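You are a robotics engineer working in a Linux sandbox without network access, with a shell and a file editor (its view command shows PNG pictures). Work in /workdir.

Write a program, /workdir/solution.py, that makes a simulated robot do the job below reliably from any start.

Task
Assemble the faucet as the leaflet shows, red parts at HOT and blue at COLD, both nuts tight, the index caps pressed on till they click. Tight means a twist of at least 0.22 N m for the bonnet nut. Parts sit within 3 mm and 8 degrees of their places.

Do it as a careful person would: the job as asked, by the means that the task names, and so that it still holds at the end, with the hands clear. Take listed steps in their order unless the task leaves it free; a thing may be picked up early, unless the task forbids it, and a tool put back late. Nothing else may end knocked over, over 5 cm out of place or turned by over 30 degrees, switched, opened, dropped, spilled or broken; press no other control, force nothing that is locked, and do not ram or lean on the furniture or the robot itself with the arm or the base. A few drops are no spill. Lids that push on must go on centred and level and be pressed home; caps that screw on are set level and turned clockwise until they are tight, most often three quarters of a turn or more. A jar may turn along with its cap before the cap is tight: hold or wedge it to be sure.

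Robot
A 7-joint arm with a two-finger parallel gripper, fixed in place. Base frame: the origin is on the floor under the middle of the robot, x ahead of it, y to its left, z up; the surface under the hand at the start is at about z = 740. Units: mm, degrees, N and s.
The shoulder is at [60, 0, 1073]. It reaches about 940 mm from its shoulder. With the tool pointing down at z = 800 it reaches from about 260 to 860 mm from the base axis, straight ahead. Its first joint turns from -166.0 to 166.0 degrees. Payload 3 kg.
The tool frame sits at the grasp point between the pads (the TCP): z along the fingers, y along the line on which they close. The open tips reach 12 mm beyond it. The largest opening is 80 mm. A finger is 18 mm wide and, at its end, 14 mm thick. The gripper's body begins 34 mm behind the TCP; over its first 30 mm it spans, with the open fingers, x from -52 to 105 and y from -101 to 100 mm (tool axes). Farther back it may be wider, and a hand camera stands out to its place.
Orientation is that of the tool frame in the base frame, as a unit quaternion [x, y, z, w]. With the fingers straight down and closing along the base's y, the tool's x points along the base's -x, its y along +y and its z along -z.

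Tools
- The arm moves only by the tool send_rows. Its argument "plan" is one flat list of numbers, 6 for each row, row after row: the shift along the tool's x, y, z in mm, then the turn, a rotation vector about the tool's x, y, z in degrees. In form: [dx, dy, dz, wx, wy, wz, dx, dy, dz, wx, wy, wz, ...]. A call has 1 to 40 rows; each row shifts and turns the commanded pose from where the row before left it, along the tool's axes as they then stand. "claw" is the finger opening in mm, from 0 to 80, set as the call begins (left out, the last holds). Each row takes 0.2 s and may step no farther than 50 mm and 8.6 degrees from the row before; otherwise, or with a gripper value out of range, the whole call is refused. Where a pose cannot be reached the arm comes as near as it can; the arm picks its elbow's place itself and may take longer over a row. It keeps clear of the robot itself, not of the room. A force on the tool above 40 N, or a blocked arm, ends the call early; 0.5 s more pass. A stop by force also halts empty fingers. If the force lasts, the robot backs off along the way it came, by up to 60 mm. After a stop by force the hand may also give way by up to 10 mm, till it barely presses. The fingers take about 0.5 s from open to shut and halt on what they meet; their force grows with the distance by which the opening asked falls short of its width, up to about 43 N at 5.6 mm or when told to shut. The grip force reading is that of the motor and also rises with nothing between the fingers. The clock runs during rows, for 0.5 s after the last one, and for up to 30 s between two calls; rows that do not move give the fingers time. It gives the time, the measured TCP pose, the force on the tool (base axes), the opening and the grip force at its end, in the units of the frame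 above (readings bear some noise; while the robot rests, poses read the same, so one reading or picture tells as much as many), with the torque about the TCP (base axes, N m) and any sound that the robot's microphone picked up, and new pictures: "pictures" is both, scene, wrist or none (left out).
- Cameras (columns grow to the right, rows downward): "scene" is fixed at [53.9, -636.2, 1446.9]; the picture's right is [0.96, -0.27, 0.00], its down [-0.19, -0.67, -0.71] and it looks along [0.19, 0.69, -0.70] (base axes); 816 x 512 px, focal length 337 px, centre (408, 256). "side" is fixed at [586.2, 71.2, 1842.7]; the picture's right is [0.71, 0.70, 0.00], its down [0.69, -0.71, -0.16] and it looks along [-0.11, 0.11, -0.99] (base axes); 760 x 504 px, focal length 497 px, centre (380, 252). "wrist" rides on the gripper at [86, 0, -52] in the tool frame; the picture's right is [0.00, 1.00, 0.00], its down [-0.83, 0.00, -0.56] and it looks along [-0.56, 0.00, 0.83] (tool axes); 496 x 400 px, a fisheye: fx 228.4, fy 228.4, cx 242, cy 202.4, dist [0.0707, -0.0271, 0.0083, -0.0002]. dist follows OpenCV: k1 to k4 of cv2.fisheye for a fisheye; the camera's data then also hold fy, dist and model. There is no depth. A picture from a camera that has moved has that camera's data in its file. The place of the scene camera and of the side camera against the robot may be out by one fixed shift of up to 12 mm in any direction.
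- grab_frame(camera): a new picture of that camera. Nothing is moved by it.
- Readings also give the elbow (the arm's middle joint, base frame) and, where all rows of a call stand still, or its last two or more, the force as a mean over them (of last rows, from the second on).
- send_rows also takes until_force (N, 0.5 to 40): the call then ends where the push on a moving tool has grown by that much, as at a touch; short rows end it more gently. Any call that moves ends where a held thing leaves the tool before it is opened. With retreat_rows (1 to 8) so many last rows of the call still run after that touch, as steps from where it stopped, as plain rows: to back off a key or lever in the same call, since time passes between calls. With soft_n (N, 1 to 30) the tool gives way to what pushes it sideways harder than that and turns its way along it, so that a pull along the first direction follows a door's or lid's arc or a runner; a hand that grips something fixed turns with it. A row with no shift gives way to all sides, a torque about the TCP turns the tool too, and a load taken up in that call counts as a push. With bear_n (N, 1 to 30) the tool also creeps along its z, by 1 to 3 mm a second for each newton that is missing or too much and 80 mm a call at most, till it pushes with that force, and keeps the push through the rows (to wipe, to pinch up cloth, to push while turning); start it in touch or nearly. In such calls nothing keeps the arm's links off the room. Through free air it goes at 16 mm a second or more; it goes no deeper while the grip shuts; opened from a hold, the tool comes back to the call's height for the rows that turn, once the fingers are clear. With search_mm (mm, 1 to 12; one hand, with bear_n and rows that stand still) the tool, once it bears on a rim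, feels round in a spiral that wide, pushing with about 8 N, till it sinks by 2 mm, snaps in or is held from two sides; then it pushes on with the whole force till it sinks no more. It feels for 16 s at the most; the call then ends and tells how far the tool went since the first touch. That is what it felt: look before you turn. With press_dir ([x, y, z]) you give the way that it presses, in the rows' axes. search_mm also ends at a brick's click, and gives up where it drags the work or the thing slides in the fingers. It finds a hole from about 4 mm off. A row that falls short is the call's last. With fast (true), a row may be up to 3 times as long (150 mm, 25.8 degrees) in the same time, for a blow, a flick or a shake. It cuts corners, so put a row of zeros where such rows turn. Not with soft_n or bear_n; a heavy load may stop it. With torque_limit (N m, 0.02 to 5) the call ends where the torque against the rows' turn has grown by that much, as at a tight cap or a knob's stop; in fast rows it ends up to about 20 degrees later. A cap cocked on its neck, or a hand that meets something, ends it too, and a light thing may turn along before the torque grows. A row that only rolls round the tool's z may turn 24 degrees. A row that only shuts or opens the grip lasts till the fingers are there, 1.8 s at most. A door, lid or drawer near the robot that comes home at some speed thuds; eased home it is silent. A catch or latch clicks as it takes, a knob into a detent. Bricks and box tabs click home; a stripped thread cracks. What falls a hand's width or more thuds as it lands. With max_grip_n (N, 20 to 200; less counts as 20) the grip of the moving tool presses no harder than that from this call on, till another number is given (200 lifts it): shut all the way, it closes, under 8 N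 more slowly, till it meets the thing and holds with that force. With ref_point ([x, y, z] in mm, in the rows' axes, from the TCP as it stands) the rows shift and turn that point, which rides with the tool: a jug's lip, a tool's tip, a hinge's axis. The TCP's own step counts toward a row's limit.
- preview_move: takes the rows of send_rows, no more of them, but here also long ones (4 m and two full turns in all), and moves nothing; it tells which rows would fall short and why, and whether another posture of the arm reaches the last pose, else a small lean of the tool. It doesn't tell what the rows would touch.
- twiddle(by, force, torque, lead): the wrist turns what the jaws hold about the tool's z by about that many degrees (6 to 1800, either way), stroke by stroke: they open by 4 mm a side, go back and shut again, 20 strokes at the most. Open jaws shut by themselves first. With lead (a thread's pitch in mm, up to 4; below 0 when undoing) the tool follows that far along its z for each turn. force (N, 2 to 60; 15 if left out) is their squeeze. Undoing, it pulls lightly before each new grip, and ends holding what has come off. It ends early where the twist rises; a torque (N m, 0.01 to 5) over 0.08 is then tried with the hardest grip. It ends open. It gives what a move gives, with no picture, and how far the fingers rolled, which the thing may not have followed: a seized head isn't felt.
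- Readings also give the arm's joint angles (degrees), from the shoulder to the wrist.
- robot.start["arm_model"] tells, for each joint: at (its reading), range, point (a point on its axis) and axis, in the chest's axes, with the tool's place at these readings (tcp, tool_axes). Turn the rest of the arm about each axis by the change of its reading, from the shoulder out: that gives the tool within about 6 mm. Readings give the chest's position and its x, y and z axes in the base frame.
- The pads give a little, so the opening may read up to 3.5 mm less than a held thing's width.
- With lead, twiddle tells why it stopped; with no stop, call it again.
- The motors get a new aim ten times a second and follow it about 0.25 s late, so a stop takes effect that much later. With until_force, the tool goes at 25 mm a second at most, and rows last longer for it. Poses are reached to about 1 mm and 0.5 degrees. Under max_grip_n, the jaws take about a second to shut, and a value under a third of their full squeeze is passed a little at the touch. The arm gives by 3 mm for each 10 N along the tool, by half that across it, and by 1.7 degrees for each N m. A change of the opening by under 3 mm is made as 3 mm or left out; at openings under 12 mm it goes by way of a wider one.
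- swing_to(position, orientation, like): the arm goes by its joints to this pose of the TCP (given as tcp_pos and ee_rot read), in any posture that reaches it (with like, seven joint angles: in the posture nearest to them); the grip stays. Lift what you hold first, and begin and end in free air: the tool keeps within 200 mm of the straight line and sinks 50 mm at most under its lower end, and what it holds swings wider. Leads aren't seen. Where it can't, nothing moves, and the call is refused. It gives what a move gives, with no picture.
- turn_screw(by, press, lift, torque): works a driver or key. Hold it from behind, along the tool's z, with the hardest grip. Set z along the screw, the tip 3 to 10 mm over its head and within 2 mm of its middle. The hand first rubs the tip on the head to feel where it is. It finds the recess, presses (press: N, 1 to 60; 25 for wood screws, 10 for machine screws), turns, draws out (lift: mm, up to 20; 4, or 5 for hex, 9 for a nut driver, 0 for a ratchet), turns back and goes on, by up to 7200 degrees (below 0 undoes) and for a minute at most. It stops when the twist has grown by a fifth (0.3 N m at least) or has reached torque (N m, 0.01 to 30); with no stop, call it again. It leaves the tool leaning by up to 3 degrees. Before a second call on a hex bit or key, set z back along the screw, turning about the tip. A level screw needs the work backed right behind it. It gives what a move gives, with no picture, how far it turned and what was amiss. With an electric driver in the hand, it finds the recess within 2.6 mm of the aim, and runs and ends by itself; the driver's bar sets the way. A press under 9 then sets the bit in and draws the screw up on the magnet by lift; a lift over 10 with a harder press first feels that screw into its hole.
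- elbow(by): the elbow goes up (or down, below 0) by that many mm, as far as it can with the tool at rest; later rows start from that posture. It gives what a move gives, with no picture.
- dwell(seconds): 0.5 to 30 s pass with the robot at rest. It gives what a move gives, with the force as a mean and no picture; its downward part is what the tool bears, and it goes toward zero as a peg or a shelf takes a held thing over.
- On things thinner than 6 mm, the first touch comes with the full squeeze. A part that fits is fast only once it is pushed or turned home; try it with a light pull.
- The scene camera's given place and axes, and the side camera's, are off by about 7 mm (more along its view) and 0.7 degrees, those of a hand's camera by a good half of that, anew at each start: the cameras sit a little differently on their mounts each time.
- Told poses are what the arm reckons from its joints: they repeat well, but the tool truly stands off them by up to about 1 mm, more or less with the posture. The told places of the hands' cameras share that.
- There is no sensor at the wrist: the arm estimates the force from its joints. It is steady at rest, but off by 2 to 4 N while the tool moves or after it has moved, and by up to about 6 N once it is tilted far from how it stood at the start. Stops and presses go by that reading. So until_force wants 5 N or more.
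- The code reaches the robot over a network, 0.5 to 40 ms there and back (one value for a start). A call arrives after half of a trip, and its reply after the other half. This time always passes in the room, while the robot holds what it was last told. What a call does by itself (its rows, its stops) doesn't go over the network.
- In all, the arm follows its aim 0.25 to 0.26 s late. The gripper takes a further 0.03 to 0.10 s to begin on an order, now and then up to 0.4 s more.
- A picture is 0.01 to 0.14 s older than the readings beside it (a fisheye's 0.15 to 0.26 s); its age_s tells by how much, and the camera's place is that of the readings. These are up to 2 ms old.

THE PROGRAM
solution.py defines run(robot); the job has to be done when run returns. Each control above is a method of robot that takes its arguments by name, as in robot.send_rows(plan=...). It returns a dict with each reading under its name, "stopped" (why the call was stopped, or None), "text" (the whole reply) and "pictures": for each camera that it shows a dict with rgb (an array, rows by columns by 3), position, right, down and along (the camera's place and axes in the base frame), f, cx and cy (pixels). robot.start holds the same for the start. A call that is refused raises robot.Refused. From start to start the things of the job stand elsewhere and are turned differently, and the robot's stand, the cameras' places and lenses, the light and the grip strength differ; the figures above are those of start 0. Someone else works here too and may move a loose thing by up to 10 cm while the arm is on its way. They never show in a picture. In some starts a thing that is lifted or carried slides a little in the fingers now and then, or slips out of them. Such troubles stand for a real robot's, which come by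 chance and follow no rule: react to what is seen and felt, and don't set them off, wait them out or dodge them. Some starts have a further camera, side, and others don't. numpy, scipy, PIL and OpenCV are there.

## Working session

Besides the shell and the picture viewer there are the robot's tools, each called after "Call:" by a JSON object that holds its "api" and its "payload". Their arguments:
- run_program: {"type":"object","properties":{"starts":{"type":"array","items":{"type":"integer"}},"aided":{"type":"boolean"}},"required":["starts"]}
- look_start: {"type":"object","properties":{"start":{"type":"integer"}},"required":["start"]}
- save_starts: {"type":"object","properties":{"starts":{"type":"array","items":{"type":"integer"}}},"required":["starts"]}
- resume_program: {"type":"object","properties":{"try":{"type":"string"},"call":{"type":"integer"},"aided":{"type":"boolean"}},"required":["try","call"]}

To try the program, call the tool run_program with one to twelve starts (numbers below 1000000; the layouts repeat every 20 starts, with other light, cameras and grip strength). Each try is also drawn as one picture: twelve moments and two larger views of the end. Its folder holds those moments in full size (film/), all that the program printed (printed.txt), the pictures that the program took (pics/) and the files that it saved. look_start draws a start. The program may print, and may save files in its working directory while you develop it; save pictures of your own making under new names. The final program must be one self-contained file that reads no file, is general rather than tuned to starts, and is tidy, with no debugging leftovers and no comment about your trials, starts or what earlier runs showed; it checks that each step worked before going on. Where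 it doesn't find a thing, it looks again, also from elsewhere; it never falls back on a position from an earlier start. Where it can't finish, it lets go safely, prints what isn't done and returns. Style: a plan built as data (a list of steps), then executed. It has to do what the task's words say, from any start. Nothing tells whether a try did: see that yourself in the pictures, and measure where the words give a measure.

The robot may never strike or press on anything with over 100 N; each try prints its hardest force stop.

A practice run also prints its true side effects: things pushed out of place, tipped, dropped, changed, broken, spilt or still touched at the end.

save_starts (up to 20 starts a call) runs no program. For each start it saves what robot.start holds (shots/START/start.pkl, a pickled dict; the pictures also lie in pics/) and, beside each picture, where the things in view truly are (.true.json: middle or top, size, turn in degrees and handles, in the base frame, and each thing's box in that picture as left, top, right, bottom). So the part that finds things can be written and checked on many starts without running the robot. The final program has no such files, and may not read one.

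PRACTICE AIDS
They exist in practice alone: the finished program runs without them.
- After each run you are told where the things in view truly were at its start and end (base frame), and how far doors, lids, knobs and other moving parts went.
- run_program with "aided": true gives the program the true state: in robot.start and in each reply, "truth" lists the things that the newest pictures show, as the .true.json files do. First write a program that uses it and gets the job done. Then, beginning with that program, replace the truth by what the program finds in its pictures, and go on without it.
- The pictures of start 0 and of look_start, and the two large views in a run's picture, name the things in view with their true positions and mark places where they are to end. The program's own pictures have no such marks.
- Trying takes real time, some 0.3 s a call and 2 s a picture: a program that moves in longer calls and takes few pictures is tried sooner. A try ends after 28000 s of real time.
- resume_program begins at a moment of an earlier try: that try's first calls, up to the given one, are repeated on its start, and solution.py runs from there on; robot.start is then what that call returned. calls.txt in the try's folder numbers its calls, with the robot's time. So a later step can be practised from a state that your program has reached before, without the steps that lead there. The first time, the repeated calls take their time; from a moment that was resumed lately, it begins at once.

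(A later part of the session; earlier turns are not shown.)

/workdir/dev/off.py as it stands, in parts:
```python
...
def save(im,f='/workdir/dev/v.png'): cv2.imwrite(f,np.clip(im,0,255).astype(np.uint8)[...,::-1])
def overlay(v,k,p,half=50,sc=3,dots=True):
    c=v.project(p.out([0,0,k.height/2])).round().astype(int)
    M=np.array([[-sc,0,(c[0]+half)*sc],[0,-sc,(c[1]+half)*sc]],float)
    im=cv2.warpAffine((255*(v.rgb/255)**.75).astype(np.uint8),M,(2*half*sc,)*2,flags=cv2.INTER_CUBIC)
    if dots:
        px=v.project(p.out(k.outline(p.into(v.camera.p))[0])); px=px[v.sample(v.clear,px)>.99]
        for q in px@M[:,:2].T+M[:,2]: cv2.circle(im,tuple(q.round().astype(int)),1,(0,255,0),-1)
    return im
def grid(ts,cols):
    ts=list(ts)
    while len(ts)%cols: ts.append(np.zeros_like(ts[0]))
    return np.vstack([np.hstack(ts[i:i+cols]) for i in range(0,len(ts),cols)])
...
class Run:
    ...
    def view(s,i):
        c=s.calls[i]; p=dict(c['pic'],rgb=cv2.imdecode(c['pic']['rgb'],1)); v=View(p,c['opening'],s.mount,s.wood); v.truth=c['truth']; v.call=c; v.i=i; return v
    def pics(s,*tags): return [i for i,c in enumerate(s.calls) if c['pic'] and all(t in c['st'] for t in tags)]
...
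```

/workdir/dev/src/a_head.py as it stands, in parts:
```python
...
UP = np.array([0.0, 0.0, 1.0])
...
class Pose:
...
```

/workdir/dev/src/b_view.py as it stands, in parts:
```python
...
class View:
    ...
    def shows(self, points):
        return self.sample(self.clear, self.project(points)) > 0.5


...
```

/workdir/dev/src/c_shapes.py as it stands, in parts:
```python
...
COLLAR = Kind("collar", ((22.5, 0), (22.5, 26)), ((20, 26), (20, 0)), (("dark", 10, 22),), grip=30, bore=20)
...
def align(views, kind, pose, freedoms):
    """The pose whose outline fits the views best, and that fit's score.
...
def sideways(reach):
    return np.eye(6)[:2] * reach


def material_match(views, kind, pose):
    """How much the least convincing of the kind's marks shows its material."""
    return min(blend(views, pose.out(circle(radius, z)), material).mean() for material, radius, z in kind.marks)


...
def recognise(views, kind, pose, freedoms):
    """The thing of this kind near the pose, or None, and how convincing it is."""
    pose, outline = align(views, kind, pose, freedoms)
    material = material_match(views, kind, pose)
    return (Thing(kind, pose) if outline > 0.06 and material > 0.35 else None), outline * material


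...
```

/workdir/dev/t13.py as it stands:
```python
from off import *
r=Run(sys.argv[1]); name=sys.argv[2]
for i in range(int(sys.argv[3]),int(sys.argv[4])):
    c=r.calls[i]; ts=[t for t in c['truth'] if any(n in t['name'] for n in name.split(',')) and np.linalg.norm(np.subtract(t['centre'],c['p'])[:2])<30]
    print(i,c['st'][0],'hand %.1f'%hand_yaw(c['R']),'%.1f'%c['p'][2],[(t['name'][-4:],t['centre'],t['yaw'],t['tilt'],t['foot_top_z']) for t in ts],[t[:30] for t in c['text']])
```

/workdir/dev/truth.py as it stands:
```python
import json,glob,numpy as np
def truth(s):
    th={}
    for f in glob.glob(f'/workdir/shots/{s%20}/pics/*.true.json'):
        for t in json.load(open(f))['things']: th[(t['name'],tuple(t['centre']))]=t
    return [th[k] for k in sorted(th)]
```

Call:
{"api": "resume_program", "payload": {"try": "022_start49", "call": 31, "aided": true}}

```text
start 49: the program ran to its end; ended at 364 s after 108 calls; force stops 0; side effects: none; picture: runs/023_start49/film.png
truly, at the start (base frame, mm): red valve cartridge middle [321.0, 637.0, 772.0], turned -74.0 degrees; chrome collar middle [116.0, 572.0, 753.0], turned 128.0 degrees; acrylic knob middle [323.0, 286.0, 757.0], turned 24.0 degrees; blue valve cartridge middle [250.0, 659.0, 772.0], turned -99.0 degrees; chrome collar middle [146.0, 434.0, 753.0], turned -170.0 degrees; acrylic knob middle [494.0, 415.0, 757.0], turned -80.0 degrees; lift rod middle [627.0, 238.0, 790.0], turned -58.0 degrees; bonnet nut middle [203.0, 752.0, 750.0], turned -23.0 degrees; red index cap middle [507.0, 142.0, 747.0], turned -49.0 degrees; bonnet nut middle [196.0, 629.0, 750.0], turned 127.0 degrees; blue index cap middle [474.0, 324.0, 747.0], turned -7.0 degrees
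truly, at the end (base frame, mm): red valve cartridge middle [317.0, 517.0, 819.0], turned -67.0 degrees; chrome collar middle [116.0, 572.0, 753.0], turned 128.0 degrees; acrylic knob middle [323.0, 286.0, 757.0], turned 24.0 degrees; blue valve cartridge middle [250.0, 659.0, 772.0], turned -99.0 degrees; chrome collar middle [146.0, 434.0, 753.0], turned -170.0 degrees; acrylic knob middle [494.0, 415.0, 757.0], turned -80.0 degrees; lift rod middle [627.0, 238.0, 790.0], turned -58.0 degrees; bonnet nut middle [203.0, 752.0, 750.0], turned -23.0 degrees; red index cap middle [507.0, 142.0, 747.0], turned -49.0 degrees; bonnet nut middle [196.0, 629.0, 750.0], turned 127.0 degrees; blue index cap middle [474.0, 324.0, 747.0], turned -7.0 degrees; leaflet middle [530.0, 682.0, 873.0], turned -39.0 degrees
(0, -65) hit [  0.6 -64.7 -33.8] [0. 0. 1.]
(15, -65) hit [ 15.4 -65.2 -34.1] [1. 0. 1.]
(20, -65) free [ 19.9 -64.5 -69.1] [2. 0. 2.]
(24, -65) free [ 24.2 -64.8 -69.3] [1. 0. 1.]
(28, -65) free [ 28.5 -65.3 -68.4] [0. 0. 0.]
(32, -65) free [ 31.5 -65.3 -68.3] [ 1. -1.  1.]
(36, -65) free [ 36.4 -65.  -68.8] [0. 0. 1.]
(-20, -65) free [-20.4 -65.8 -69. ] [0. 0. 2.]
(-26, -65) free [-26.4 -65.6 -69.5] [1. 0. 2.]
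(-32, -65) free [-32.6 -65.8 -68.7] [1. 1. 1.]
(0, -90) hit [  0.7 -90.1 -34.1] [1. 1. 1.]
(0, -100) free [  -0.3 -101.   -67.7] [1. 1. 2.]
(0, -104) free [-1.000e-01 -1.042e+02 -6.830e+01] [ 1. -0.  1.]
(0, -108) free [   0.2 -107.7  -68.8] [ 0. -0.  2.]
(20, -95) free [ 20.4 -94.9 -68.7] [3. 1. 1.]
(26, -95) free [ 26.6 -94.2 -68.8] [1. 0. 0.]
(26, -40) hit [ 26.5 -40.4 -51.5] [ 1. -0. -0.]
(32, -40) hit [ 32.6 -40.2 -51.3] [1. 1. 1.]
(-32, -40) hit [-31.9 -40.3 -51.4] [0. 0. 0.]
(-45, -30) free [-44.7 -30.1 -68.4] [1. 0. 1.]
(42, 0) free [ 42.2   0.  -68.4] [0. 0. 1.]
(60, 0) free [ 60.7   0.2 -68.9] [1. 1. 1.]
(80, 0) hit [ 80.1  -0.2 -57.7] [ 2. -0.  1.]
(95, 0) hit [ 95.3   0.7 -49.1] [0. 1. 2.]
(60, 14) free [ 60.2  14.1 -68.8] [ 1. -1.  1.]
(60, 22) free [ 60.1  21.8 -69.6] [ 1. -0.  2.]
(90, 22) free [ 90.6  21.9 -68.6] [2. 0. 1.]
(30, 0) free [ 29.6   0.6 -45. ] [ 1. -1.  1.]
(-42, 0) hit [-42.4  -0.9 -44.9] [2. 1. 1.]
(-52, 0) hit [-52.1  -0.6 -44.8] [1. 1. 1.]
(-30, 0) free [-29.7  -0.9 -45.1] [ 1. -0.  3.]
(0, -20) hit [ -0.1 -20.6 -25.1] [-1.  2.  0.]
(0, -23) hit [  0.9 -23.2 -33.1] [ 0. -0.  2.]
(0, -26) hit [  0.5 -27.  -33.8] [1. 0. 0.]
(0, -29) hit [ -0.1 -29.8 -34.1] [ 0. -0.  1.]
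```

```bash
cd /workdir; p(){ awk -v a=$2 -v b=$3 '$1>=a && $1<=b' runs/$1/log.txt | cut -c1-230 | sed 's/<fetch<fit//; s/<look_from//; s/move<//'; echo; }; p 022_start44 22 32; p 022_start53 22 32; p 022_start41 208 219; p 022_start48 94 126
```

```text
22 38.4 lower<pick [640.3 279.  790. ] tw 84 ln 0 o 21.8/0 F [1.9 0.8 1. ] Tz 0.10 q3 13  
23 39.7 grip<pick [640.3 279.1 790. ] tw 84 ln 0 o 7.3/28 F [2.  0.6 0.8] Tz 0.11 q3 13  
24 40.4 look<pick [640.3 279.  790. ] tw 84 ln 0 o 7.3/28 F [1.9 0.7 0.8] Tz 0.11 q3 13 held red cartridge off [ 0.1  1.2 -0. ] tilt 0 
25 41.5 pick [640.1 279.1 835.3] tw 84 ln 0 o 7.3/28 F [ 1.3  0.2 -0.6] Tz -0.10 q3 15 held red cartridge off [0.2 1.1 0.3] tilt 0 
26 43.6 travel<fit [740.5  91.6 864.5] tw 82 ln 0 o 7.3/28 F [ 2.6  1.9 -0.1] Tz 0.15 q3 9 held red cartridge off [1.  0.5 0.5] tilt 0 
27 44.3 look<fit [741.   91.3 864.7] tw 82 ln 0 o 7.3/28 F [2.8 1.5 0.2] Tz 0.02 q3 9 held red cartridge off [0.7 1.  0.7] tilt 0 
28 45.0 fit [741.2  91.5 856.6] tw 82 ln 0 o 7.3/28 F [2.  1.3 1.4] Tz 0.02 q3 9 held red cartridge off [0.9 1.3 0.6] tilt 0 
29 47.0 lower<fit [741.6  91.6 849.2] tw 82 ln 0 o 7.3/28 F [2.  0.7 1.3] Tz -0.03 q3 9 held red cartridge off [-0.   0.6  0.2] tilt 0 stopped in row 7: touch
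30 64.7 fit [739.7  96.5 835.6] tw 82 ln 1 o 7.3/28 F [ 5.2 -6.2  8.5] Tz -0.10 q3 9 held red cartridge off [ 2.9  1.  -2.4] tilt 6 the tool went since the first touch: [-1.7, 4.8, -1.5]
31 66.8 grip<let_go<fit [739.7  96.5 835.7] tw 82 ln 1 o 20.2/0 F [2.4 0.5 0.2] Tz -0.08 q3 9 held red cartridge off [ 5.9 -0.  -1.3] tilt 0 
32 68.0 let_go<fit [737.6 100.5 880.5] tw 81 ln 0 o 20.2/0 F [ 2.4 -0.6  0.9] Tz 0.21 q3 10  

22 39.2 lower<pick [274.6 612.1 790.3] tw 79 ln 0 o 21.5/0 F [-0.2 -0.1  1.7] Tz -0.03 q3 15  
23 40.5 grip<pick [274.5 612.1 790.2] tw 79 ln 0 o 7.2/33 F [-0.3 -0.1  1.6] Tz -0.02 q3 15  
24 41.2 look<pick [274.5 612.1 790.2] tw 79 ln 0 o 7.2/32 F [-0.3 -0.2  1.6] Tz -0.02 q3 15 held red cartridge off [-0.5  0.4  0. ] tilt 0 
25 42.4 pick [274.9 612.3 835.7] tw 79 ln 0 o 7.2/33 F [ 0.2  0.4 -1. ] Tz -0.09 q3 17 held red cartridge off [-0.7  0.8 -0.5] tilt 0 
26 44.4 travel<fit [459.3 518.1 863.8] tw 78 ln 0 o 7.2/33 F [0.1 0.6 0.1] Tz -0.07 q3 13 held red cartridge off [-0.2  0.3  0.6] tilt 0 
27 45.1 look<fit [459.3 518.1 864. ] tw 78 ln 0 o 7.2/33 F [ 0.4  0.4 -0.3] Tz -0.11 q3 13 held red cartridge off [-0.3  0.3 -0.2] tilt 0 
28 45.8 fit [459.5 517.1 856.5] tw 78 ln 0 o 7.2/34 F [0.1 0.1 1.6] Tz -0.16 q3 13 held red cartridge off [-0.2  0.5  0.3] tilt 0 
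29 47.4 lower<fit [460.  517.9 849.9] tw 78 ln 0 o 7.2/33 F [-0.2  0.2  1.1] Tz -0.09 q3 11 held red cartridge off [-0.7  0.8 -0.3] tilt 0 stopped in row 6: touch
30 65.5 fit [456.4 521.2 835.9] tw 78 ln 0 o 7.2/34 F [-2.1 -7.2  9.2] Tz -0.12 q3 12 held red cartridge off [ 1.9  1.  -2.3] tilt 7 the tool went since the first touch: [-3.5, 3.9, -1.1]
31 67.3 grip<let_go<fit [456.3 521.  836.1] tw 78 ln 0 o 20.2/0 F [-1.  -0.9  0.6] Tz -0.12 q3 12 held red cartridge off [ 4.6  0.6 -1.1] tilt 0 
32 68.4 let_go<fit [455.2 522.2 880. ] tw 78 ln 0 o 20.2/0 F [-0.8  0.5 -0.9] Tz -0.14 q3 13  

208 401.0 look<pick [ 599.7 -451.9  806.3] tw 70 ln 0 o 62.7/0 F [-2.1 -0.2  2. ] Tz 0.15 q3 -3  
209 404.0 lower<pick [ 600.1 -451.7  761.3] tw 70 ln 0 o 62.7/0 F [-2.8  0.1  1.3] Tz 0.05 q3 -3  
210 405.3 grip<pick [ 600.1 -451.6  761.3] tw 70 ln 0 o 48.8/43 F [-2.9  0.1  1.3] Tz 0.04 q3 -3  
211 406.0 look<pick [ 600.1 -451.6  761.3] tw 70 ln 0 o 48.8/42 F [-2.8  0.   1.3] Tz 0.04 q3 -3 held knob off [-1.   0.1  0. ] tilt 0 
212 407.2 pick [ 599.3 -451.1  806.7] tw 70 ln 0 o 48.8/43 F [-2.9 -1.3  0.5] Tz 0.06 q3 -3 held knob off [-0.6 -0.2  0.4] tilt 0 
213 409.8 travel<fit [ 589.7 -161.8  886.5] tw 77 ln 0 o 48.8/43 F [ 0.5 -1.5  0.6] Tz 0.05 q3 7 held knob off [-0.8  0.2  0.2] tilt 0 
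214 410.5 look<fit [ 590.  -161.9  886.7] tw 77 ln 0 o 48.8/43 F [ 0.4 -0.7  1.1] Tz 0.04 q3 7 held knob off [0.1 0.  0.4] tilt 0 
215 411.3 fit [ 590.3 -162.1  878.6] tw 77 ln 0 o 48.8/43 F [-1.8 -1.7  1. ] Tz 0.02 q3 7 held knob off [ 0.1  0.4 -0.7] tilt 0 
216 413.2 lower<fit [ 589.8 -161.5  869.6] tw 77 ln 0 o 48.8/43 F [-1.7 -0.7  0.4] Tz -0.01 q3 7 held knob off [-0.5  0.1  0.3] tilt 0 stopped in row 7: touch
217 416.4 fit [ 589.9 -161.7  836. ] tw 77 ln 0 o 48.8/43 F [-2.2  0.7  0.8] Tz 0.06 q3 6 held knob off [-0.6  0.3 -0.3] tilt 0 stopped in row 2: the force on the tool passed its limit at 40 N (the readings are from after the stop
218 417.8 grip<let_go<fit [ 589.9 -161.7  836. ] tw 77 ln 0 o 62.7/0 F [-1.7 -0.2  1.1] Tz 0.08 q3 6 held knob off [-0.6  0.3 -0.3] tilt 0 
219 418.9 let_go<fit [ 589.9 -162.3  884.9] tw 77 ln 0 o 62.7/0 F [-1.9 -0.3  1.1] Tz -0.04 q3 7  

94 170.2 travel<pick [156.3 637.7 792.8] tw 79 ln 0 o 50.1/0 F [1.6 0.2 0.8] Tz 0.09 q3 13  
95 170.9 look<pick [155.7 637.7 792.1] tw 79 ln 0 o 50.1/0 F [ 1.9 -0.5  0.5] Tz 0.13 q3 13  
96 173.1 lower<pick [155.8 637.5 763.5] tw 79 ln 0 o 50.1/0 F [ 1.5 -0.4  1.3] Tz 0.12 q3 11  
97 174.4 grip<pick [155.8 637.5 763.3] tw 79 ln 0 o 35.8/26 F [ 1.5 -0.3  1.3] Tz 0.10 q3 11  
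98 175.1 look<pick [155.8 637.5 763.3] tw 79 ln 0 o 35.8/26 F [ 1.6 -0.3  1.3] Tz 0.11 q3 11 held bonnet nut off [-0.8  0.7  0. ] tilt 0 
99 176.3 pick [155.6 636.9 807.8] tw 79 ln 0 o 35.8/26 F [ 2.1 -0.9 -0.9] Tz 0.05 q3 12 held bonnet nut off [-0.5  1.   0.5] tilt 0 
100 178.9 travel<fit [389.8 443.9 888.3] tw 77 ln 0 o 35.8/26 F [ 0.1 -1.7  0.4] Tz 0.07 q3 4 held bonnet nut off [-0.8  0.6  0. ] tilt 1 
101 179.6 look<fit [390.  443.9 888.2] tw 77 ln 0 o 35.8/26 F [ 0.  -1.7  0.5] Tz 0.08 q3 4 held bonnet nut off [-0.2 -0.1 -0.1] tilt 1 
102 180.4 fit [390.  445.2 880.3] tw 77 ln 0 o 35.8/26 F [ 0.8 -0.1 -0.6] Tz 0.18 q3 4 held bonnet nut off [-0.   0.2 -0. ] tilt 1 
103 186.9 lower<fit [390.1 445.  822.5] tw 77 ln 0 o 35.6/26 F [ 0.9  0.2 -0.2] Tz 0.22 q3 4 held bonnet nut off [-0.2  0.1  0.2] tilt 0 stopped in row 30: touch
104 188.2 grip<let_go<fit [390.1 445.  822.5] tw 77 ln 0 o 48.7/0 F [ 0.6 -1.   0.6] Tz 0.16 q3 4 held bonnet nut off [-0.2  0.1  0.2] tilt 0 
105 189.6 let_go<fit [390.  445.2 885.4] tw 76 ln 0 o 48.7/0 F [ 0.9 -0.5 -0.1] Tz 0.01 q3 6  
106 192.5 travel<tighten [390.1 445.1 860.1] tw 170 ln 0 o 45.6/0 F [ 0.4 -0.7  0.4] Tz 0.22 q3 20  
107 195.0 lower<tighten [389.8 445.3 819.8] tw 170 ln 0 o 45.6/0 F [ 1.8 -0.2  1.1] Tz 0.30 q3 18  
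108 195.7 tighten [389.9 445.3 820. ] tw 170 ln 0 o 45.6/0 F [ 1.7 -0.2  1. ] Tz 0.29 q3 18  
109 197.1 grip<tighten [390.5 444.5 820.1] tw 170 ln 0 o 35.3/26 F [ 3.  -2.1  1.4] Tz 0.28 q3 18  
110 202.5 tighten [390.3 444.7 819.3] tw -40 ln 0 o 35.3/26 F [ 0.5 -1.1 -0.7] Tz 0.17 q3 -22  
111 204.6 grip<tighten [389.4 445.1 819.9] tw -40 ln 0 o 46.2/0 F [-0.1 -1.6  0.4] Tz 0.14 q3 -22  
112 207.3 tighten [390.4 444.5 820.2] tw 170 ln 0 o 46.2/0 F [ 0.4 -0.3 -0.5] Tz 0.09 q3 17  
113 208.7 grip<tighten [390.8 444.6 820.2] tw 170 ln 0 o 35.3/26 F [ 4.1 -0.4 -0.2] Tz 0.13 q3 16  
114 213.4 tighten [390.3 444.7 819.3] tw -40 ln 0 o 35.0/26 F [-0.2 -0.4  0.4] Tz 0.11 q3 -21  
115 214.7 grip<tighten [390.2 444.4 820.1] tw -40 ln 0 o 46.2/0 F [ 0.  -0.9  0.4] Tz 0.10 q3 -21  
116 217.4 tighten [390.5 444.5 820. ] tw 170 ln 0 o 46.2/0 F [ 1.1 -0.1 -0.1] Tz 0.11 q3 17  
117 218.8 grip<tighten [390.5 444.3 819.7] tw 170 ln 0 o 35.0/26 F [ 2.2 -2.9  0.6] Tz 0.18 q3 17  
118 223.6 tighten [390.4 444.7 818.9] tw -40 ln 0 o 35.0/26 F [2.8 0.3 0.6] Tz 0.18 q3 -22  
119 225.0 grip<tighten [389.7 444.7 820. ] tw -40 ln 0 o 46.2/0 F [ 0.5 -1.3  0.1] Tz 0.17 q3 -22  
120 227.7 tighten [390.1 445.4 819.8] tw 170 ln 0 o 46.2/0 F [ 0.3 -1.2  1.8] Tz 0.06 q3 18  
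121 229.0 grip<tighten [390.9 444.6 819.7] tw 170 ln 0 o 35.0/26 F [2.9 0.4 1.3] Tz 0.13 q3 18  
122 233.7 tighten [390.4 444.7 818.8] tw -40 ln 0 o 35.0/26 F [ 1.2 -0.6 -0.2] Tz 0.08 q3 -21  
123 234.5 grip<tighten [390.5 445.1 818.8] tw -40 ln 0 o 42.0/0 F [ 0.5 -0.3  0. ] Tz 0.13 q3 -21  stopped in row 1: the force on the tool passed its limit at 40 N (the readings are from after the stop)
124 237.2 tighten [391.1 443.8 818.7] tw 171 ln 0 o 38.9/0 F [ 2.6 -2.1 -0.1] Tz 0.02 q3 19  
125 238.5 grip<tighten [390.6 444.3 818.7] tw 170 ln 0 o 35.0/26 F [ 2.1 -0.6  0.3] Tz 0.01 q3 19  
126 245.6 tighten [390.4 444.7 817.9] tw -40 ln 0 o 35.0/26 F [-0.1 -0.3 -1. ] Tz 0.15 q3 -21  
```

```bash
cd /workdir; cat > dev/p.sh <<'E'
#!/bin/bash
# p.sh RUN from to
awk -v a=$2 -v b=$3 '$1=="**" {if(on)print; next} {on=($1>=a && $1<=b)} on' /workdir/runs/$1*/log.txt | sed 's/<fetch<fit//; s/<look_from//; s/move<//; s/stopped in row//; s/; the comm.*//; s/ q3 [-0-9]*//; s/  */ /g' | cut -c1-${4:-200}
E
chmod +x dev/p.sh; dev/p.sh 022_start48 127 160 130; cd dev; python t13.py 022_start48 nut 120 130; python t13.py 022_start48 nut 150 162
```

```text
127 247.7 grip<tighten [390.6 444.7 818.8] tw -40 ln 0 o 45.9/0 F [ 0.7 -0.2 -1.1] Tz 0.06 
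128 250.4 tighten [390.3 444.5 818.4] tw 171 ln 0 o 45.9/0 F [ 1. -0.4 0.3] Tz 0.07 
129 251.8 grip<tighten [390.2 444.5 818.5] tw 170 ln 0 o 35.0/26 F [ 0.1 -1.4 1. ] Tz 0.06 
130 253.4 tighten [390.4 444.8 818.7] tw 127 ln 0 o 35.3/26 F [ 1.1 -2. 0.6] Tz -0.01 6: the torque grew by the amount asked
131 254.7 grip<tighten [390.4 444.8 818.7] tw 127 ln 0 o 46.2/0 F [ 1.6 -2.3 -0.2] Tz 0.12 
132 255.9 tighten [389.9 444.6 818.7] tw 171 ln 0 o 46.2/0 F [ 0.8 -0.9 0.3] Tz 0.17 
133 257.2 grip<tighten [390.4 444.1 818.6] tw 170 ln 0 o 36.1/26 F [ 0.5 -3.9 1.2] Tz 0.19 
134 260.4 tighten [390.2 444.9 818.9] tw 89 ln 0 o 35.8/25 F [ 4.2 -0.7 -0.4] Tz 0.10 10: the torque grew by the amount asked
135 261.7 grip<tighten [390.3 444.9 818.9] tw 89 ln 0 o 46.8/0 F [ 2.5 -0.5 -0.7] Tz 0.15 
136 263.2 tighten [389.6 444.7 819.1] tw 170 ln 0 o 46.8/0 F [ 0.8 -1.1 -0.4] Tz 0.15 
137 264.6 grip<tighten [390.3 444.1 819.1] tw 170 ln 0 o 36.1/26 F [ 0. -3.6 1.2] Tz 0.16 
138 271.7 tighten [390.1 444.6 819.7] tw -39 ln 0 o 36.1/26 F [ 1.1 -2.4 1.5] Tz 0.33 
139 273.0 grip<tighten [390.1 445.8 819.7] tw -40 ln 0 o 46.2/0 F [ 1.2 -0.9 0.3] Tz 0.07 
140 275.9 tighten [390.1 444.7 820. ] tw 170 ln 0 o 46.2/0 F [ 1.2 -1.7 0.2] Tz 0.03 
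141 277.2 grip<tighten [390.4 444.3 819.3] tw 170 ln 0 o 36.1/26 F [ 2.9 -3.4 1. ] Tz 0.00 
142 283.9 tighten [390.1 444.6 820.1] tw -40 ln 0 o 36.1/26 F [ 1.8 -3.5 0.7] Tz 0.34 
143 285.2 grip<tighten [389.8 444.8 820. ] tw -40 ln 0 o 46.2/0 F [ 1.8 -1. -0.5] Tz 0.12 
144 287.9 tighten [389.3 445. 819.1] tw 170 ln 0 o 46.2/0 F [ 1.7 -1.6 -0.7] Tz 0.08 
145 289.3 grip<tighten [390.1 444. 819.6] tw 170 ln 0 o 36.1/26 F [ 2.4 -3. 0.6] Tz 0.25 
146 290.5 tighten [390.1 444.2 819.8] tw 148 ln 0 o 35.6/26 F [ 1.9 -0.9 0.6] Tz 0.06 4: the torque grew by the amount asked
147 291.8 grip<tighten [390.1 444.2 819.8] tw 148 ln 0 o 46.5/0 F [ 1.4 0.6 -0.3] Tz 0.08 
148 292.8 tighten [390.5 445.7 819.4] tw 170 ln 0 o 46.5/0 F [ 0.4 -0.1 0.3] Tz 0.10 
149 294.1 grip<tighten [391.1 444.9 819.3] tw 170 ln 0 o 36.1/26 F [ 1.6 -2.5 0.8] Tz -0.04 
150 299.7 tighten [390.6 445.2 819.4] tw 30 ln 0 o 35.3/26 F [ 1.1 -2.7 0.9] Tz 0.27 16: the torque grew by the amount asked
151 301.0 grip<tighten [390.6 445.2 819.4] tw 30 ln 0 o 46.2/0 F [ 0.8 -1.3 0.9] Tz 0.19 
152 303.1 tighten [390.5 445.5 819.4] tw 170 ln 0 o 46.2/0 F [ 1.7 -1.8 0.9] Tz 0.05 
153 304.4 grip<tighten [391.1 445. 819.2] tw 170 ln 0 o 36.1/26 F [ 3.5 -5. 1.6] Tz 0.04 
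154 305.7 tighten [391.2 444.8 819.1] tw 150 ln 0 o 35.3/25 F [ 1.1 -3.2 1.1] Tz 0.32 3: the torque grew by the amount asked
155 306.8 grip<tighten [391.2 444.8 819.1] tw 150 ln 0 o 46.2/0 F [ 0.7 -3.3 1.1] Tz 0.18 
156 307.7 tighten [390.3 445.5 819.5] tw 170 ln 0 o 46.2/0 F [-0.5 -0.8 1.6] Tz 0.15 
157 309.0 grip<tighten [391. 445. 819.4] tw 170 ln 0 o 36.1/26 F [ 3.1 -1.9 1. ] Tz 0.24 
158 310.6 tighten [390.1 444.2 819.4] tw 151 ln 0 o 35.3/24 F [ 0. -4.3 0.4] Tz 0.06 4: the torque grew by the amount asked
159 311.9 grip<tighten [390.1 444.2 819.4] tw 151 ln 0 o 46.2/0 F [-0.1 -2.6 -0.4] Tz 0.05 
** nut 1795 2
160 312.9 tighten [390. 444.6 883.7] tw 151 ln 0 o 46.2/0 F [ 1. -0.5 0.9] Tz 0.07 
120 move hand -136.1 819.8 [(' nut', [390.0, 445.0, 807.0], 59.0, 0, [797.0, 817.0])] []
121 grip hand -136.6 819.7 [(' nut', [390.0, 445.0, 807.0], 59.0, 0, [797.0, 817.0])] []
122 move hand 13.4 818.8 [(' nut', [390.0, 445.0, 806.0], -151.0, 0, [796.0, 816.0])] []
123 grip hand 13.4 818.8 [(' nut', [390.0, 445.0, 806.0], -151.0, 0, [796.0, 816.0])] ['stopped in row 1: the force on']
124 move hand -136.1 818.7 [(' nut', [390.0, 445.0, 806.0], -151.0, 0, [796.0, 816.0])] []
125 grip hand -136.8 818.7 [(' nut', [390.0, 445.0, 806.0], -151.0, 0, [796.0, 816.0])] []
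126 move hand 13.3 817.9 [(' nut', [390.0, 445.0, 805.0], -1.0, 0, [795.0, 815.0])] []
127 grip hand 13.3 818.8 [(' nut', [390.0, 445.0, 805.0], -1.0, 0, [795.0, 815.0])] []
128 move hand -136.1 818.4 [(' nut', [390.0, 445.0, 805.0], -1.0, 0, [795.0, 815.0])] []
129 grip hand -136.5 818.5 [(' nut', [390.0, 445.0, 805.0], 0.0, 0, [795.0, 815.0])] []
150 move hand 83.4 819.4 [(' nut', [390.0, 445.0, 805.0], -50.0, 0, [795.0, 815.0])] ['stopped in row 16: the torque ']
151 grip hand 83.4 819.4 [(' nut', [390.0, 445.0, 805.0], -50.0, 0, [795.0, 815.0])] []
152 move hand -136.2 819.4 [(' nut', [390.0, 445.0, 805.0], -50.0, 0, [795.0, 815.0])] []
153 grip hand -136.5 819.2 [(' nut', [390.0, 445.0, 805.0], -50.0, 0, [795.0, 815.0])] []
154 move hand -156.8 819.1 [(' nut', [390.0, 445.0, 805.0], -50.0, 0, [795.0, 815.0])] ['stopped in row 3: the torque g']
155 grip hand -156.8 819.1 [(' nut', [390.0, 445.0, 805.0], -50.0, 0, [795.0, 815.0])] []
156 move hand -136.3 819.5 [(' nut', [390.0, 445.0, 805.0], -50.0, 0, [795.0, 815.0])] []
157 grip hand -136.4 819.4 [(' nut', [390.0, 445.0, 805.0], -50.0, 0, [795.0, 815.0])] []
158 move hand -155.9 819.4 [(' nut', [390.0, 445.0, 805.0], -50.0, 0, [795.0, 815.0])] ['stopped in row 4: the torque g']
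159 grip hand -155.9 819.4 [(' nut', [390.0, 445.0, 805.0], -50.0, 0, [795.0, 815.0])] []
160 move hand -156.0 883.7 [(' nut', [390.0, 445.0, 805.0], -50.0, 0, [795.0, 815.0])] []
161 move hand 169.8 880.8 [] []
```

```bash
cd /workdir/dev; cat > t16.py <<'E'
from off import *
r=Run('022_start47'); ids=r.pics('map_table')+r.pics('survey')
print([(i,r.calls[i]['st'][2]) for i in ids][:20])
p=Pose(np.array([427,413,740.]))
ts=[]
for i in ids[:14]:
    v=r.view(i)
    if v.shows(p.p+13*UP):
        t,s=recognise([v],COLLAR,p,sideways(4)); print(i,np.linalg.norm((v.camera.p-p.p)[:2]).round(),round(align([v],COLLAR,p,sideways(4))[1],3),round(material_match([v],COLLAR,p),2))
        ts.append(overlay(v,COLLAR,p,40,3,False))
save(grid(ts,5))
E
python t16.py; ./p.sh 022_start47 146 200 110 | grep -v travel | head -50
```

```text
[(3, 'find_faucet'), (5, 'map_table'), (7, 'map_table'), (9, 'map_table'), (11, 'map_table'), (13, 'map_table'), (15, 'map_table'), (17, 'map_table'), (168, 'survey'), (170, 'survey'), (172, 'survey'), (176, 'survey'), (178, 'survey'), (180, 'survey'), (184, 'survey'), (186, 'survey'), (188, 'survey'), (192, 'survey'), (194, 'survey'), (196, 'survey')]
3 151.0 0.248 1.0
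5 190.0 0.26 0.93
7 466.0 0.193 0.78
9 192.0 0.244 1.0
15 110.0 0.286 1.0
17 205.0 0.208 0.92
168 194.0 0.252 0.98
170 193.0 0.243 1.0
172 466.0 0.191 0.84
178 91.0 0.25 1.0
180 390.0 0.182 0.96
146 274.7 tighten [603. 303.2 819.5] tw 167 ln 0 o 36.0/26 F [-0.1 0.5 0.4] Tz -0.11 2: the torque grew by the
147 276.1 grip<tighten [603. 303.2 819.5] tw 167 ln 0 o 45.9/0 F [-0.8 -0.6 0.1] Tz -0.06 
** nut 1126 2
148 277.0 tighten [602.1 302.9 884.1] tw 167 ln 0 o 45.9/0 F [ 0.4 -1.1 1. ] Tz -0.04 
150 279.9 look<measure<find [360.4 464.8 884.3] tw 83 ln 0 o 45.9/0 F [-0.5 0.4 0.1] Tz -0.03 
152 281.9 look<measure<find [224.3 475.1 884.5] tw 79 ln 0 o 45.9/0 F [-0.5 0.3 0. ] Tz -0.06 
154 284.4 look<pick [298.1 436.1 797.8] tw 79 ln 0 o 58.9/0 F [1.2 0.1 1.8] Tz -0.01 
155 286.4 lower<pick [298.2 436.3 770.2] tw 79 ln 0 o 58.9/0 F [-0.5 -0.1 0.5] Tz 0.01 
156 287.7 grip<pick [298. 436.2 770.3] tw 79 ln 0 o 43.9/26 F [-0.4 0.1 0.3] Tz -0.01 
157 288.4 look<pick [298. 436.2 770.3] tw 79 ln 0 o 43.9/26 F [-0.6 0.1 0.4] Tz -0.01 held collar off [ 0.1 -0
158 289.6 pick [298.3 436.2 815.1] tw 79 ln 0 o 43.9/26 F [ 0.1 -1.7 0.7] Tz -0.02 held collar off [-0.1 0.2 -
160 292.5 look<fit [530.5 376.1 895.7] tw 72 ln 0 o 43.9/26 F [-0.2 1.2 0. ] Tz 0.00 held collar off [ 0.3 -0.
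161 293.2 fit [530.5 376.2 887.3] tw 71 ln 0 o 43.9/26 F [0.2 0.5 1. ] Tz 0.06 held collar off [ 0.2 -0.6 0. ]
162 300.5 lower<fit [530.3 376.5 819.5] tw 71 ln 0 o 43.9/26 F [0.6 0.5 3. ] Tz 0.15 held collar off [0.3 0.3 
163 301.9 grip<let_go<fit [530.3 376.5 819.5] tw 71 ln 0 o 56.9/0 F [0.6 0.6 3.1] Tz 0.14 held collar off [1.2
164 303.2 let_go<fit [529.6 376.3 885. ] tw 71 ln 0 o 56.9/0 F [ 0.3 -1.1 -0.4] Tz -0.09 
166 305.4 look<measure<find [371.8 477. 884.3] tw 73 ln 0 o 56.9/0 F [ 1.2 -1.3 -0.4] Tz -0.01 
168 308.9 look<survey<find [ 293.6 493.1 1032.9] tw -20 ln 0 o 56.9/0 F [ 0.1 -1.1 -0.3] Tz -0.12 
170 313.1 look<survey<find [ 504.4 281. 1032.9] tw 13 ln 0 o 56.9/0 F [ 0.4 -0.1 -0.3] Tz -0.07 
172 315.8 look<survey<find [ 716. 67.9 1032.5] tw 39 ln 0 o 56.9/0 F [0.7 1.9 0.9] Tz -0.04 
174 322.1 look<measure<find [398.5 492. 883.9] tw 54 ln 0 o 56.9/0 F [ 0.9 -1.4 1.6] Tz 0.00 
176 326.1 look<survey<find [ 261.2 647.5 1032.2] tw 32 ln 0 o 56.9/0 F [-0.2 0.2 0. ] Tz -0.08 
178 330.3 look<survey<find [ 472.8 435. 1032. ] tw 58 ln 0 o 56.9/0 F [ 0.9 -0.2 -0.2] Tz -0.11 
180 334.5 look<survey<find [ 684.4 222.6 1032.2] tw 85 ln 0 o 56.9/0 F [0.9 0.5 0.8] Tz -0.03 
182 340.1 look<measure<find [364.5 465.8 883.8] tw 83 ln 0 o 56.9/0 F [ 2. -0.1 -0.1] Tz -0.01 
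184 343.8 look<survey<find [ 314.6 429. 1032.9] tw -14 ln 0 o 56.9/0 F [ 0.1 -0.2 -0.2] Tz -0.20 
186 346.5 look<survey<find [ 525.5 216.4 1032.1] tw 20 ln 0 o 56.9/0 F [-0.5 1. 0.7] Tz -0.03 
188 349.2 look<survey<find [ 737.1 3.9 1031.9] tw 44 ln 0 o 56.9/0 F [0.4 0.7 0.1] Tz 0.03 
190 354.6 look<measure<find [395.6 490.5 886.4] tw 54 ln 0 o 56.9/0 F [-0.2 0.2 1.3] Tz 0.02 
192 357.7 look<survey<find [ 292.4 492.8 1033.4] tw -20 ln 0 o 56.9/0 F [ 0.3 -0.2 0.6] Tz -0.06 
194 361.9 look<survey<find [ 504.9 280. 1032.4] tw 13 ln 0 o 56.9/0 F [-0.4 -0.6 0.8] Tz -0.08 
196 364.6 look<survey<find [ 715.9 67.5 1031.4] tw 39 ln 0 o 56.9/0 F [-1. -0.5 1.2] Tz -0.01 
** fit collar at COLD: no collar is to be seen
198 370.0 look<measure<find [398.1 491.7 884. ] tw 54 ln 0 o 56.9/0 F [ 1.3 -0.6 -0.1] Tz 0.08 
200 373.1 look<survey<find [ 294. 493.2 1032.2] tw -20 ln 0 o 56.9/0 F [-0.3 -0.2 0.7] Tz -0.10 
```

View /workdir/dev/v.png

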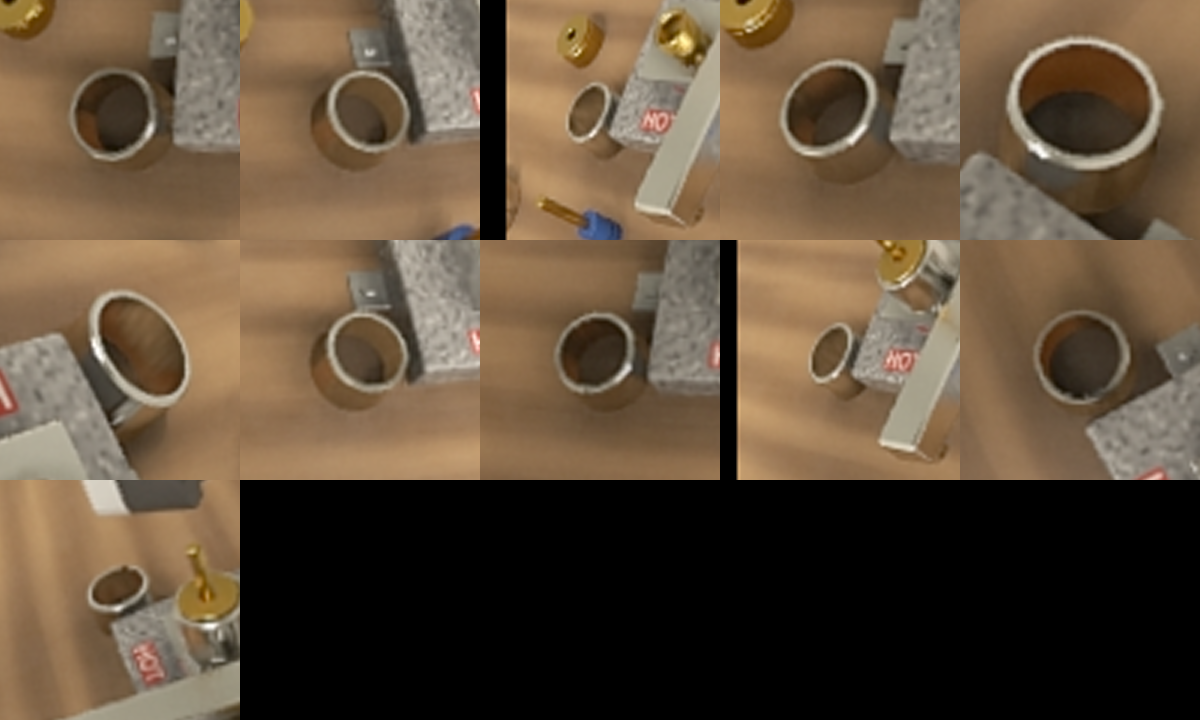

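```bash
cd /workdir/dev; cat > t16.py <<'E'
from off import *
r=Run('022_start47')
p=Pose(np.array([427,413,740.]))
ts=[]
for i in (150,166,174,152):
    v=r.view(i); q=p if i!=152 else Pose(np.array([297,434,740.]))
    a,s=align([v],COLLAR,q,sideways(12)); print(i,v.camera.p.round(),a.p,round(s,3),round(material_match([v],COLLAR,a),2))
    ts.append(overlay(v,COLLAR,a,60,3,False))
save(grid(ts,4))
E
python t16.py
```

```text
150 [426. 412. 931.] [427.16 415.29 740.  ] 0.277 0.21
166 [427. 413. 932.] [428.16 414.84 740.  ] 0.284 0.21
174 [428. 413. 931.] [428.71 415.45 740.  ] 0.283 0.24
152 [298. 434. 931.] [298.32 436.55 740.  ] 0.286 0.84
```

View /workdir/dev/v.png

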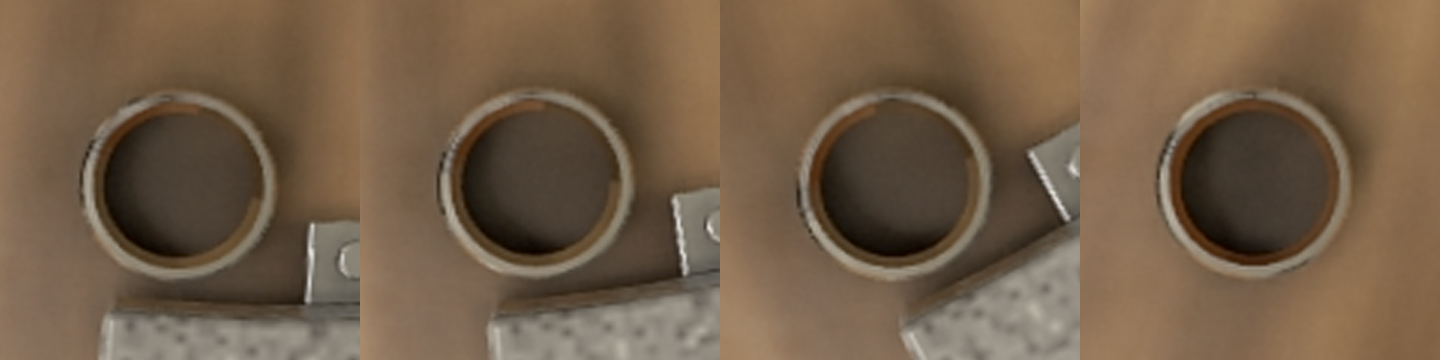

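```bash
cd /workdir/dev; ./p.sh 022_start44 108 119 170; python t13.py 022_start44 nut 109 112;  ./p.sh 022_start42 263 284 170; ./p.sh 022_start40 234 247 150; grep -c . /workdir/runs/022_start44/printed.txt; python - <<'E'
from off import *
r=Run('022_start42')
for i in range(266,276): print(i,[(t['centre'],t['tilt']) for t in r.calls[i]['truth'] if 'blue index' in t['name']])
E
```

```text
108 215.7 lower<pick [677.5 356.7 764.4] tw 80 ln 0 o 50.2/0 F [ 1.3 -1.5 0.1] Tz 0.08 
109 217.0 grip<pick [677.3 356.4 764.2] tw 80 ln 0 o 36.1/28 F [ 1.2 -0.8 0.2] Tz 0.15 
110 217.7 look<pick [677.3 356.4 764.2] tw 80 ln 0 o 36.1/28 F [ 1.1 -0.8 0.1] Tz 0.15 held bonnet nut off [0.4 0.4 0. ] tilt 0 
111 218.8 pick [676.9 356.8 809.2] tw 80 ln 0 o 0.0/22 F [ 0.8 0.7 -0.3] Tz -0.06 held bonnet nut off [ 1.6 1.6 45. ] tilt 0 3: the held thing left the tool
** fit bonnet nut at COLD: the bonnet nut slipped out of the fingers
112 222.8 travel<survey<find [ 659.3 338.3 1026.5] tw -30 ln 0 o 0.0/21 F [ 0.9 -1.8 0.5] Tz 0.03 
113 223.4 look<survey<find [ 659.5 338.2 1026.7] tw -29 ln 0 o 0.0/22 F [ 0.9 -1.6 0.3] Tz -0.04 
114 225.4 travel<survey<find [ 659.2 38.5 1027.5] tw -4 ln 0 o 0.0/22 F [ 0. -0.5 -1.2] Tz 0.07 
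115 226.1 look<survey<find [ 659.3 38.7 1027.4] tw -4 ln 0 o 0.0/22 F [ 0.1 -0.7 -1.5] Tz 0.05 
116 228.1 travel<survey<find [ 658.8 -261.5 1027.5] tw 23 ln 0 o 0.0/22 F [ 1. 0.1 -0.4] Tz -0.03 
117 228.8 look<survey<find [ 658.9 -261.5 1027.4] tw 23 ln 0 o 0.0/22 F [1.1 0.3 0.6] Tz -0.08 
118 233.9 travel<measure<find [678.5 444.7 878.1] tw 54 ln 0 o 0.0/22 F [1.3 0.1 0.2] Tz 0.05 
119 234.6 look<measure<find [678.4 444.7 877.9] tw 54 ln 0 o 0.0/22 F [ 0.5 -0.1 -0.3] Tz 0.07 
109 grip hand 110.1 764.2 [(' nut', [677.0, 356.0, 750.0], -40.0, 0, [740.0, 760.0])] []
110 look hand 110.1 764.2 [(' nut', [677.0, 356.0, 750.0], -40.0, 0, [740.0, 760.0])] []
111 move hand 110.1 809.2 [(' nut', [676.0, 355.0, 750.0], -40.0, 0, [740.0, 760.0])] ['stopped in row 3: the held thi']
263 486.5 look<measure<find [240.6 442.6 881.1] tw 72 ln 0 o 0.0/20 F [ 0.7 0.7 -0.6] Tz 0.04 
264 488.6 travel<pick [309.1 389.9 787.8] tw 73 ln 25 o 33.0/0 F [ 0.4 0.2 -0.5] Tz 0.01 
265 489.3 look<pick [308.3 389.6 787.2] tw 72 ln 25 o 33.0/0 F [ 1. 0.2 -0.8] Tz 0.03 
266 491.3 lower<pick [309.3 389.4 759.7] tw 73 ln 25 o 33.0/0 F [ 0.8 0.4 -0.9] Tz 0.21 
267 492.6 grip<pick [308.8 390.4 759.6] tw 72 ln 25 o 18.0/28 F [ 0.5 -0.1 -0.6] Tz 0.10 
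268 493.3 look<pick [308.8 390.4 759.6] tw 72 ln 25 o 18.0/28 F [ 0.5 -0.1 -0.5] Tz 0.10 held blue cap off [-1.2 -0.3 0. ] tilt 0 
269 494.5 pick [308.9 389.3 804.6] tw 73 ln 25 o 18.0/28 F [ 0.8 -0.5 -1.8] Tz -0.10 held blue cap off [-0.9 -0.3 1. ] tilt 0 
270 495.4 travel<set_down [308.7 389.6 854.6] tw 73 ln 25 o 0.0/22 F [ 0.3 -0.6 -1.1] Tz 0.06 held blue cap off [39.1 -0.3 86.1] tilt 0 3: the held thing left the tool
** fit blue cap at COLD: the blue cap slipped out of the fingers
271 498.7 travel<survey<find [ 113.8 670.3 1029.6] tw -41 ln 0 o 0.0/22 F [ 2.1 0.2 -0.1] Tz 0.24 
272 499.4 look<survey<find [ 113.2 670.5 1029.4] tw -40 ln 0 o 0.0/22 F [ 2.1 0.3 -0.7] Tz 0.14 
273 501.6 travel<survey<find [ 325.3 458.1 1029.8] tw -15 ln 0 o 0.0/23 F [ 1.2 0.3 -0.3] Tz 0.17 
274 502.3 look<survey<find [ 324.8 458.6 1029.8] tw -15 ln 0 o 0.0/22 F [ 1.2 0.2 -0.4] Tz 0.16 
275 504.2 travel<survey<find [ 536.9 245.6 1029.9] tw 18 ln 0 o 0.0/22 F [ 1.1 -0.7 0.7] Tz -0.01 
276 505.0 look<survey<find [ 536.5 245.9 1029.9] tw 17 ln 0 o 0.0/22 F [ 1.5 -0.3 -0.3] Tz 0.12 
277 508.1 travel<measure<find [260.8 462. 881.4] tw 54 ln 0 o 0.0/22 F [ 0.5 -0.4 0.6] Tz 0.08 
278 508.9 look<measure<find [261.2 461.6 881.5] tw 54 ln 0 o 0.0/22 F [ 0.5 -0.5 0.7] Tz 0.08 
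279 510.9 travel<pick [308.7 389.7 787.2] tw 63 ln 25 o 33.0/0 F [1.4 0.3 0.5] Tz 0.19 
280 511.7 look<pick [308.4 389.5 787.2] tw 62 ln 25 o 33.0/0 F [ 1.1 0.1 -0.7] Tz 0.09 
281 513.6 lower<pick [308.5 389.8 759.2] tw 62 ln 25 o 33.0/0 F [ 0.9 -0.4 0.6] Tz 0.12 
282 514.9 grip<pick [308.4 389.9 759.2] tw 62 ln 25 o 18.2/29 F [ 0.8 -0.2 0.6] Tz 0.11 
283 515.6 look<pick [308.4 389.9 759.2] tw 62 ln 25 o 18.2/28 F [ 0.8 -0.2 0.5] Tz 0.12 held blue cap off [-0.3 0.1 -0.4] tilt 0 
284 516.8 pick [307.4 389.6 804.6] tw 62 ln 25 o 18.2/28 F [0.4 0.3 0.4] Tz 0.02 held blue cap off [-0.4 -0. 0.1] tilt 0 
234 437.4 travel<measure<find [461.8 142.2 870.7] tw 70 ln 0 o 0.0/20 F [ 0.2 0.1 -0.8] Tz -0.07 
235 438.1 look<measure<find [462. 142.4 870.6] tw 70 ln 0 o 0.0/20 F [ 0.2 0.1 -0.8] Tz -0.07 
236 439.9 travel<pick [462.1 49.7 786.5] tw 73 ln 0 o 33.0/0 F [ 1.2 -1.3 -0.9] Tz 0.08 
237 440.7 look<pick [462.1 49.7 786.8] tw 73 ln 0 o 33.0/0 F [ 1.1 -1.3 -1.1] Tz 0.08 
238 442.9 lower<pick [462.9 50.2 759.1] tw 73 ln 0 o 33.0/0 F [-1.4 0.3 -1.5] Tz 0.15 
239 444.2 grip<pick [462.1 49.8 758.9] tw 73 ln 0 o 0.0/20 F [-0.6 0.2 -2. ] Tz 0.02 
240 445.6 grip<pick [462.1 49.8 759. ] tw 73 ln 0 o 33.0/0 F [-0.6 0.2 -2. ] Tz 0.03 
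241 446.3 pick [461.8 49.7 787. ] tw 73 ln 0 o 33.0/0 F [ 0.5 -0.6 -2.1] Tz -0.07 
** fit blue cap at COLD: the fingers did not close on the blue cap
242 448.2 travel<measure<find [461.8 142.8 870.8] tw 70 ln 0 o 33.0/0 F [-0.6 -1.2 -1.5] Tz -0.08 
243 448.9 look<measure<find [462.2 142.6 870.5] tw 70 ln 0 o 33.0/0 F [-0.7 -1. -1.7] Tz -0.06 
244 451.9 travel<survey<find [ 512.3 490.5 1018.8] tw -48 ln 0 o 33.0/0 F [-0.6 -0.9 -2.4] Tz -0.08 
245 452.6 look<survey<find [ 511.8 490.2 1018.4] tw -47 ln 0 o 33.0/0 F [-0.9 -1.1 -2.5] Tz -0.07 
246 454.8 travel<survey<find [ 511.9 190.4 1018.1] tw -23 ln 0 o 33.0/0 F [-0.3 -0.3 -3. ] Tz 0.12 
247 455.5 look<survey<find [ 511.6 191.1 1017.8] tw -23 ln 0 o 33.0/0 F [-0.3 -0.3 -3. ] Tz 0.13 
9
266 [([307.0, 392.0, 747.0], 0)]
267 [([307.0, 393.0, 748.0], 0)]
268 [([307.0, 393.0, 748.0], 0)]
269 [([307.0, 392.0, 792.0], 0)]
270 [([307.0, 392.0, 748.0], 0)]
271 [([307.0, 392.0, 747.0], 0)]
272 [([307.0, 392.0, 747.0], 0)]
273 [([307.0, 392.0, 747.0], 0)]
274 [([307.0, 392.0, 747.0], 0)]
275 [([307.0, 392.0, 747.0], 0)]
```

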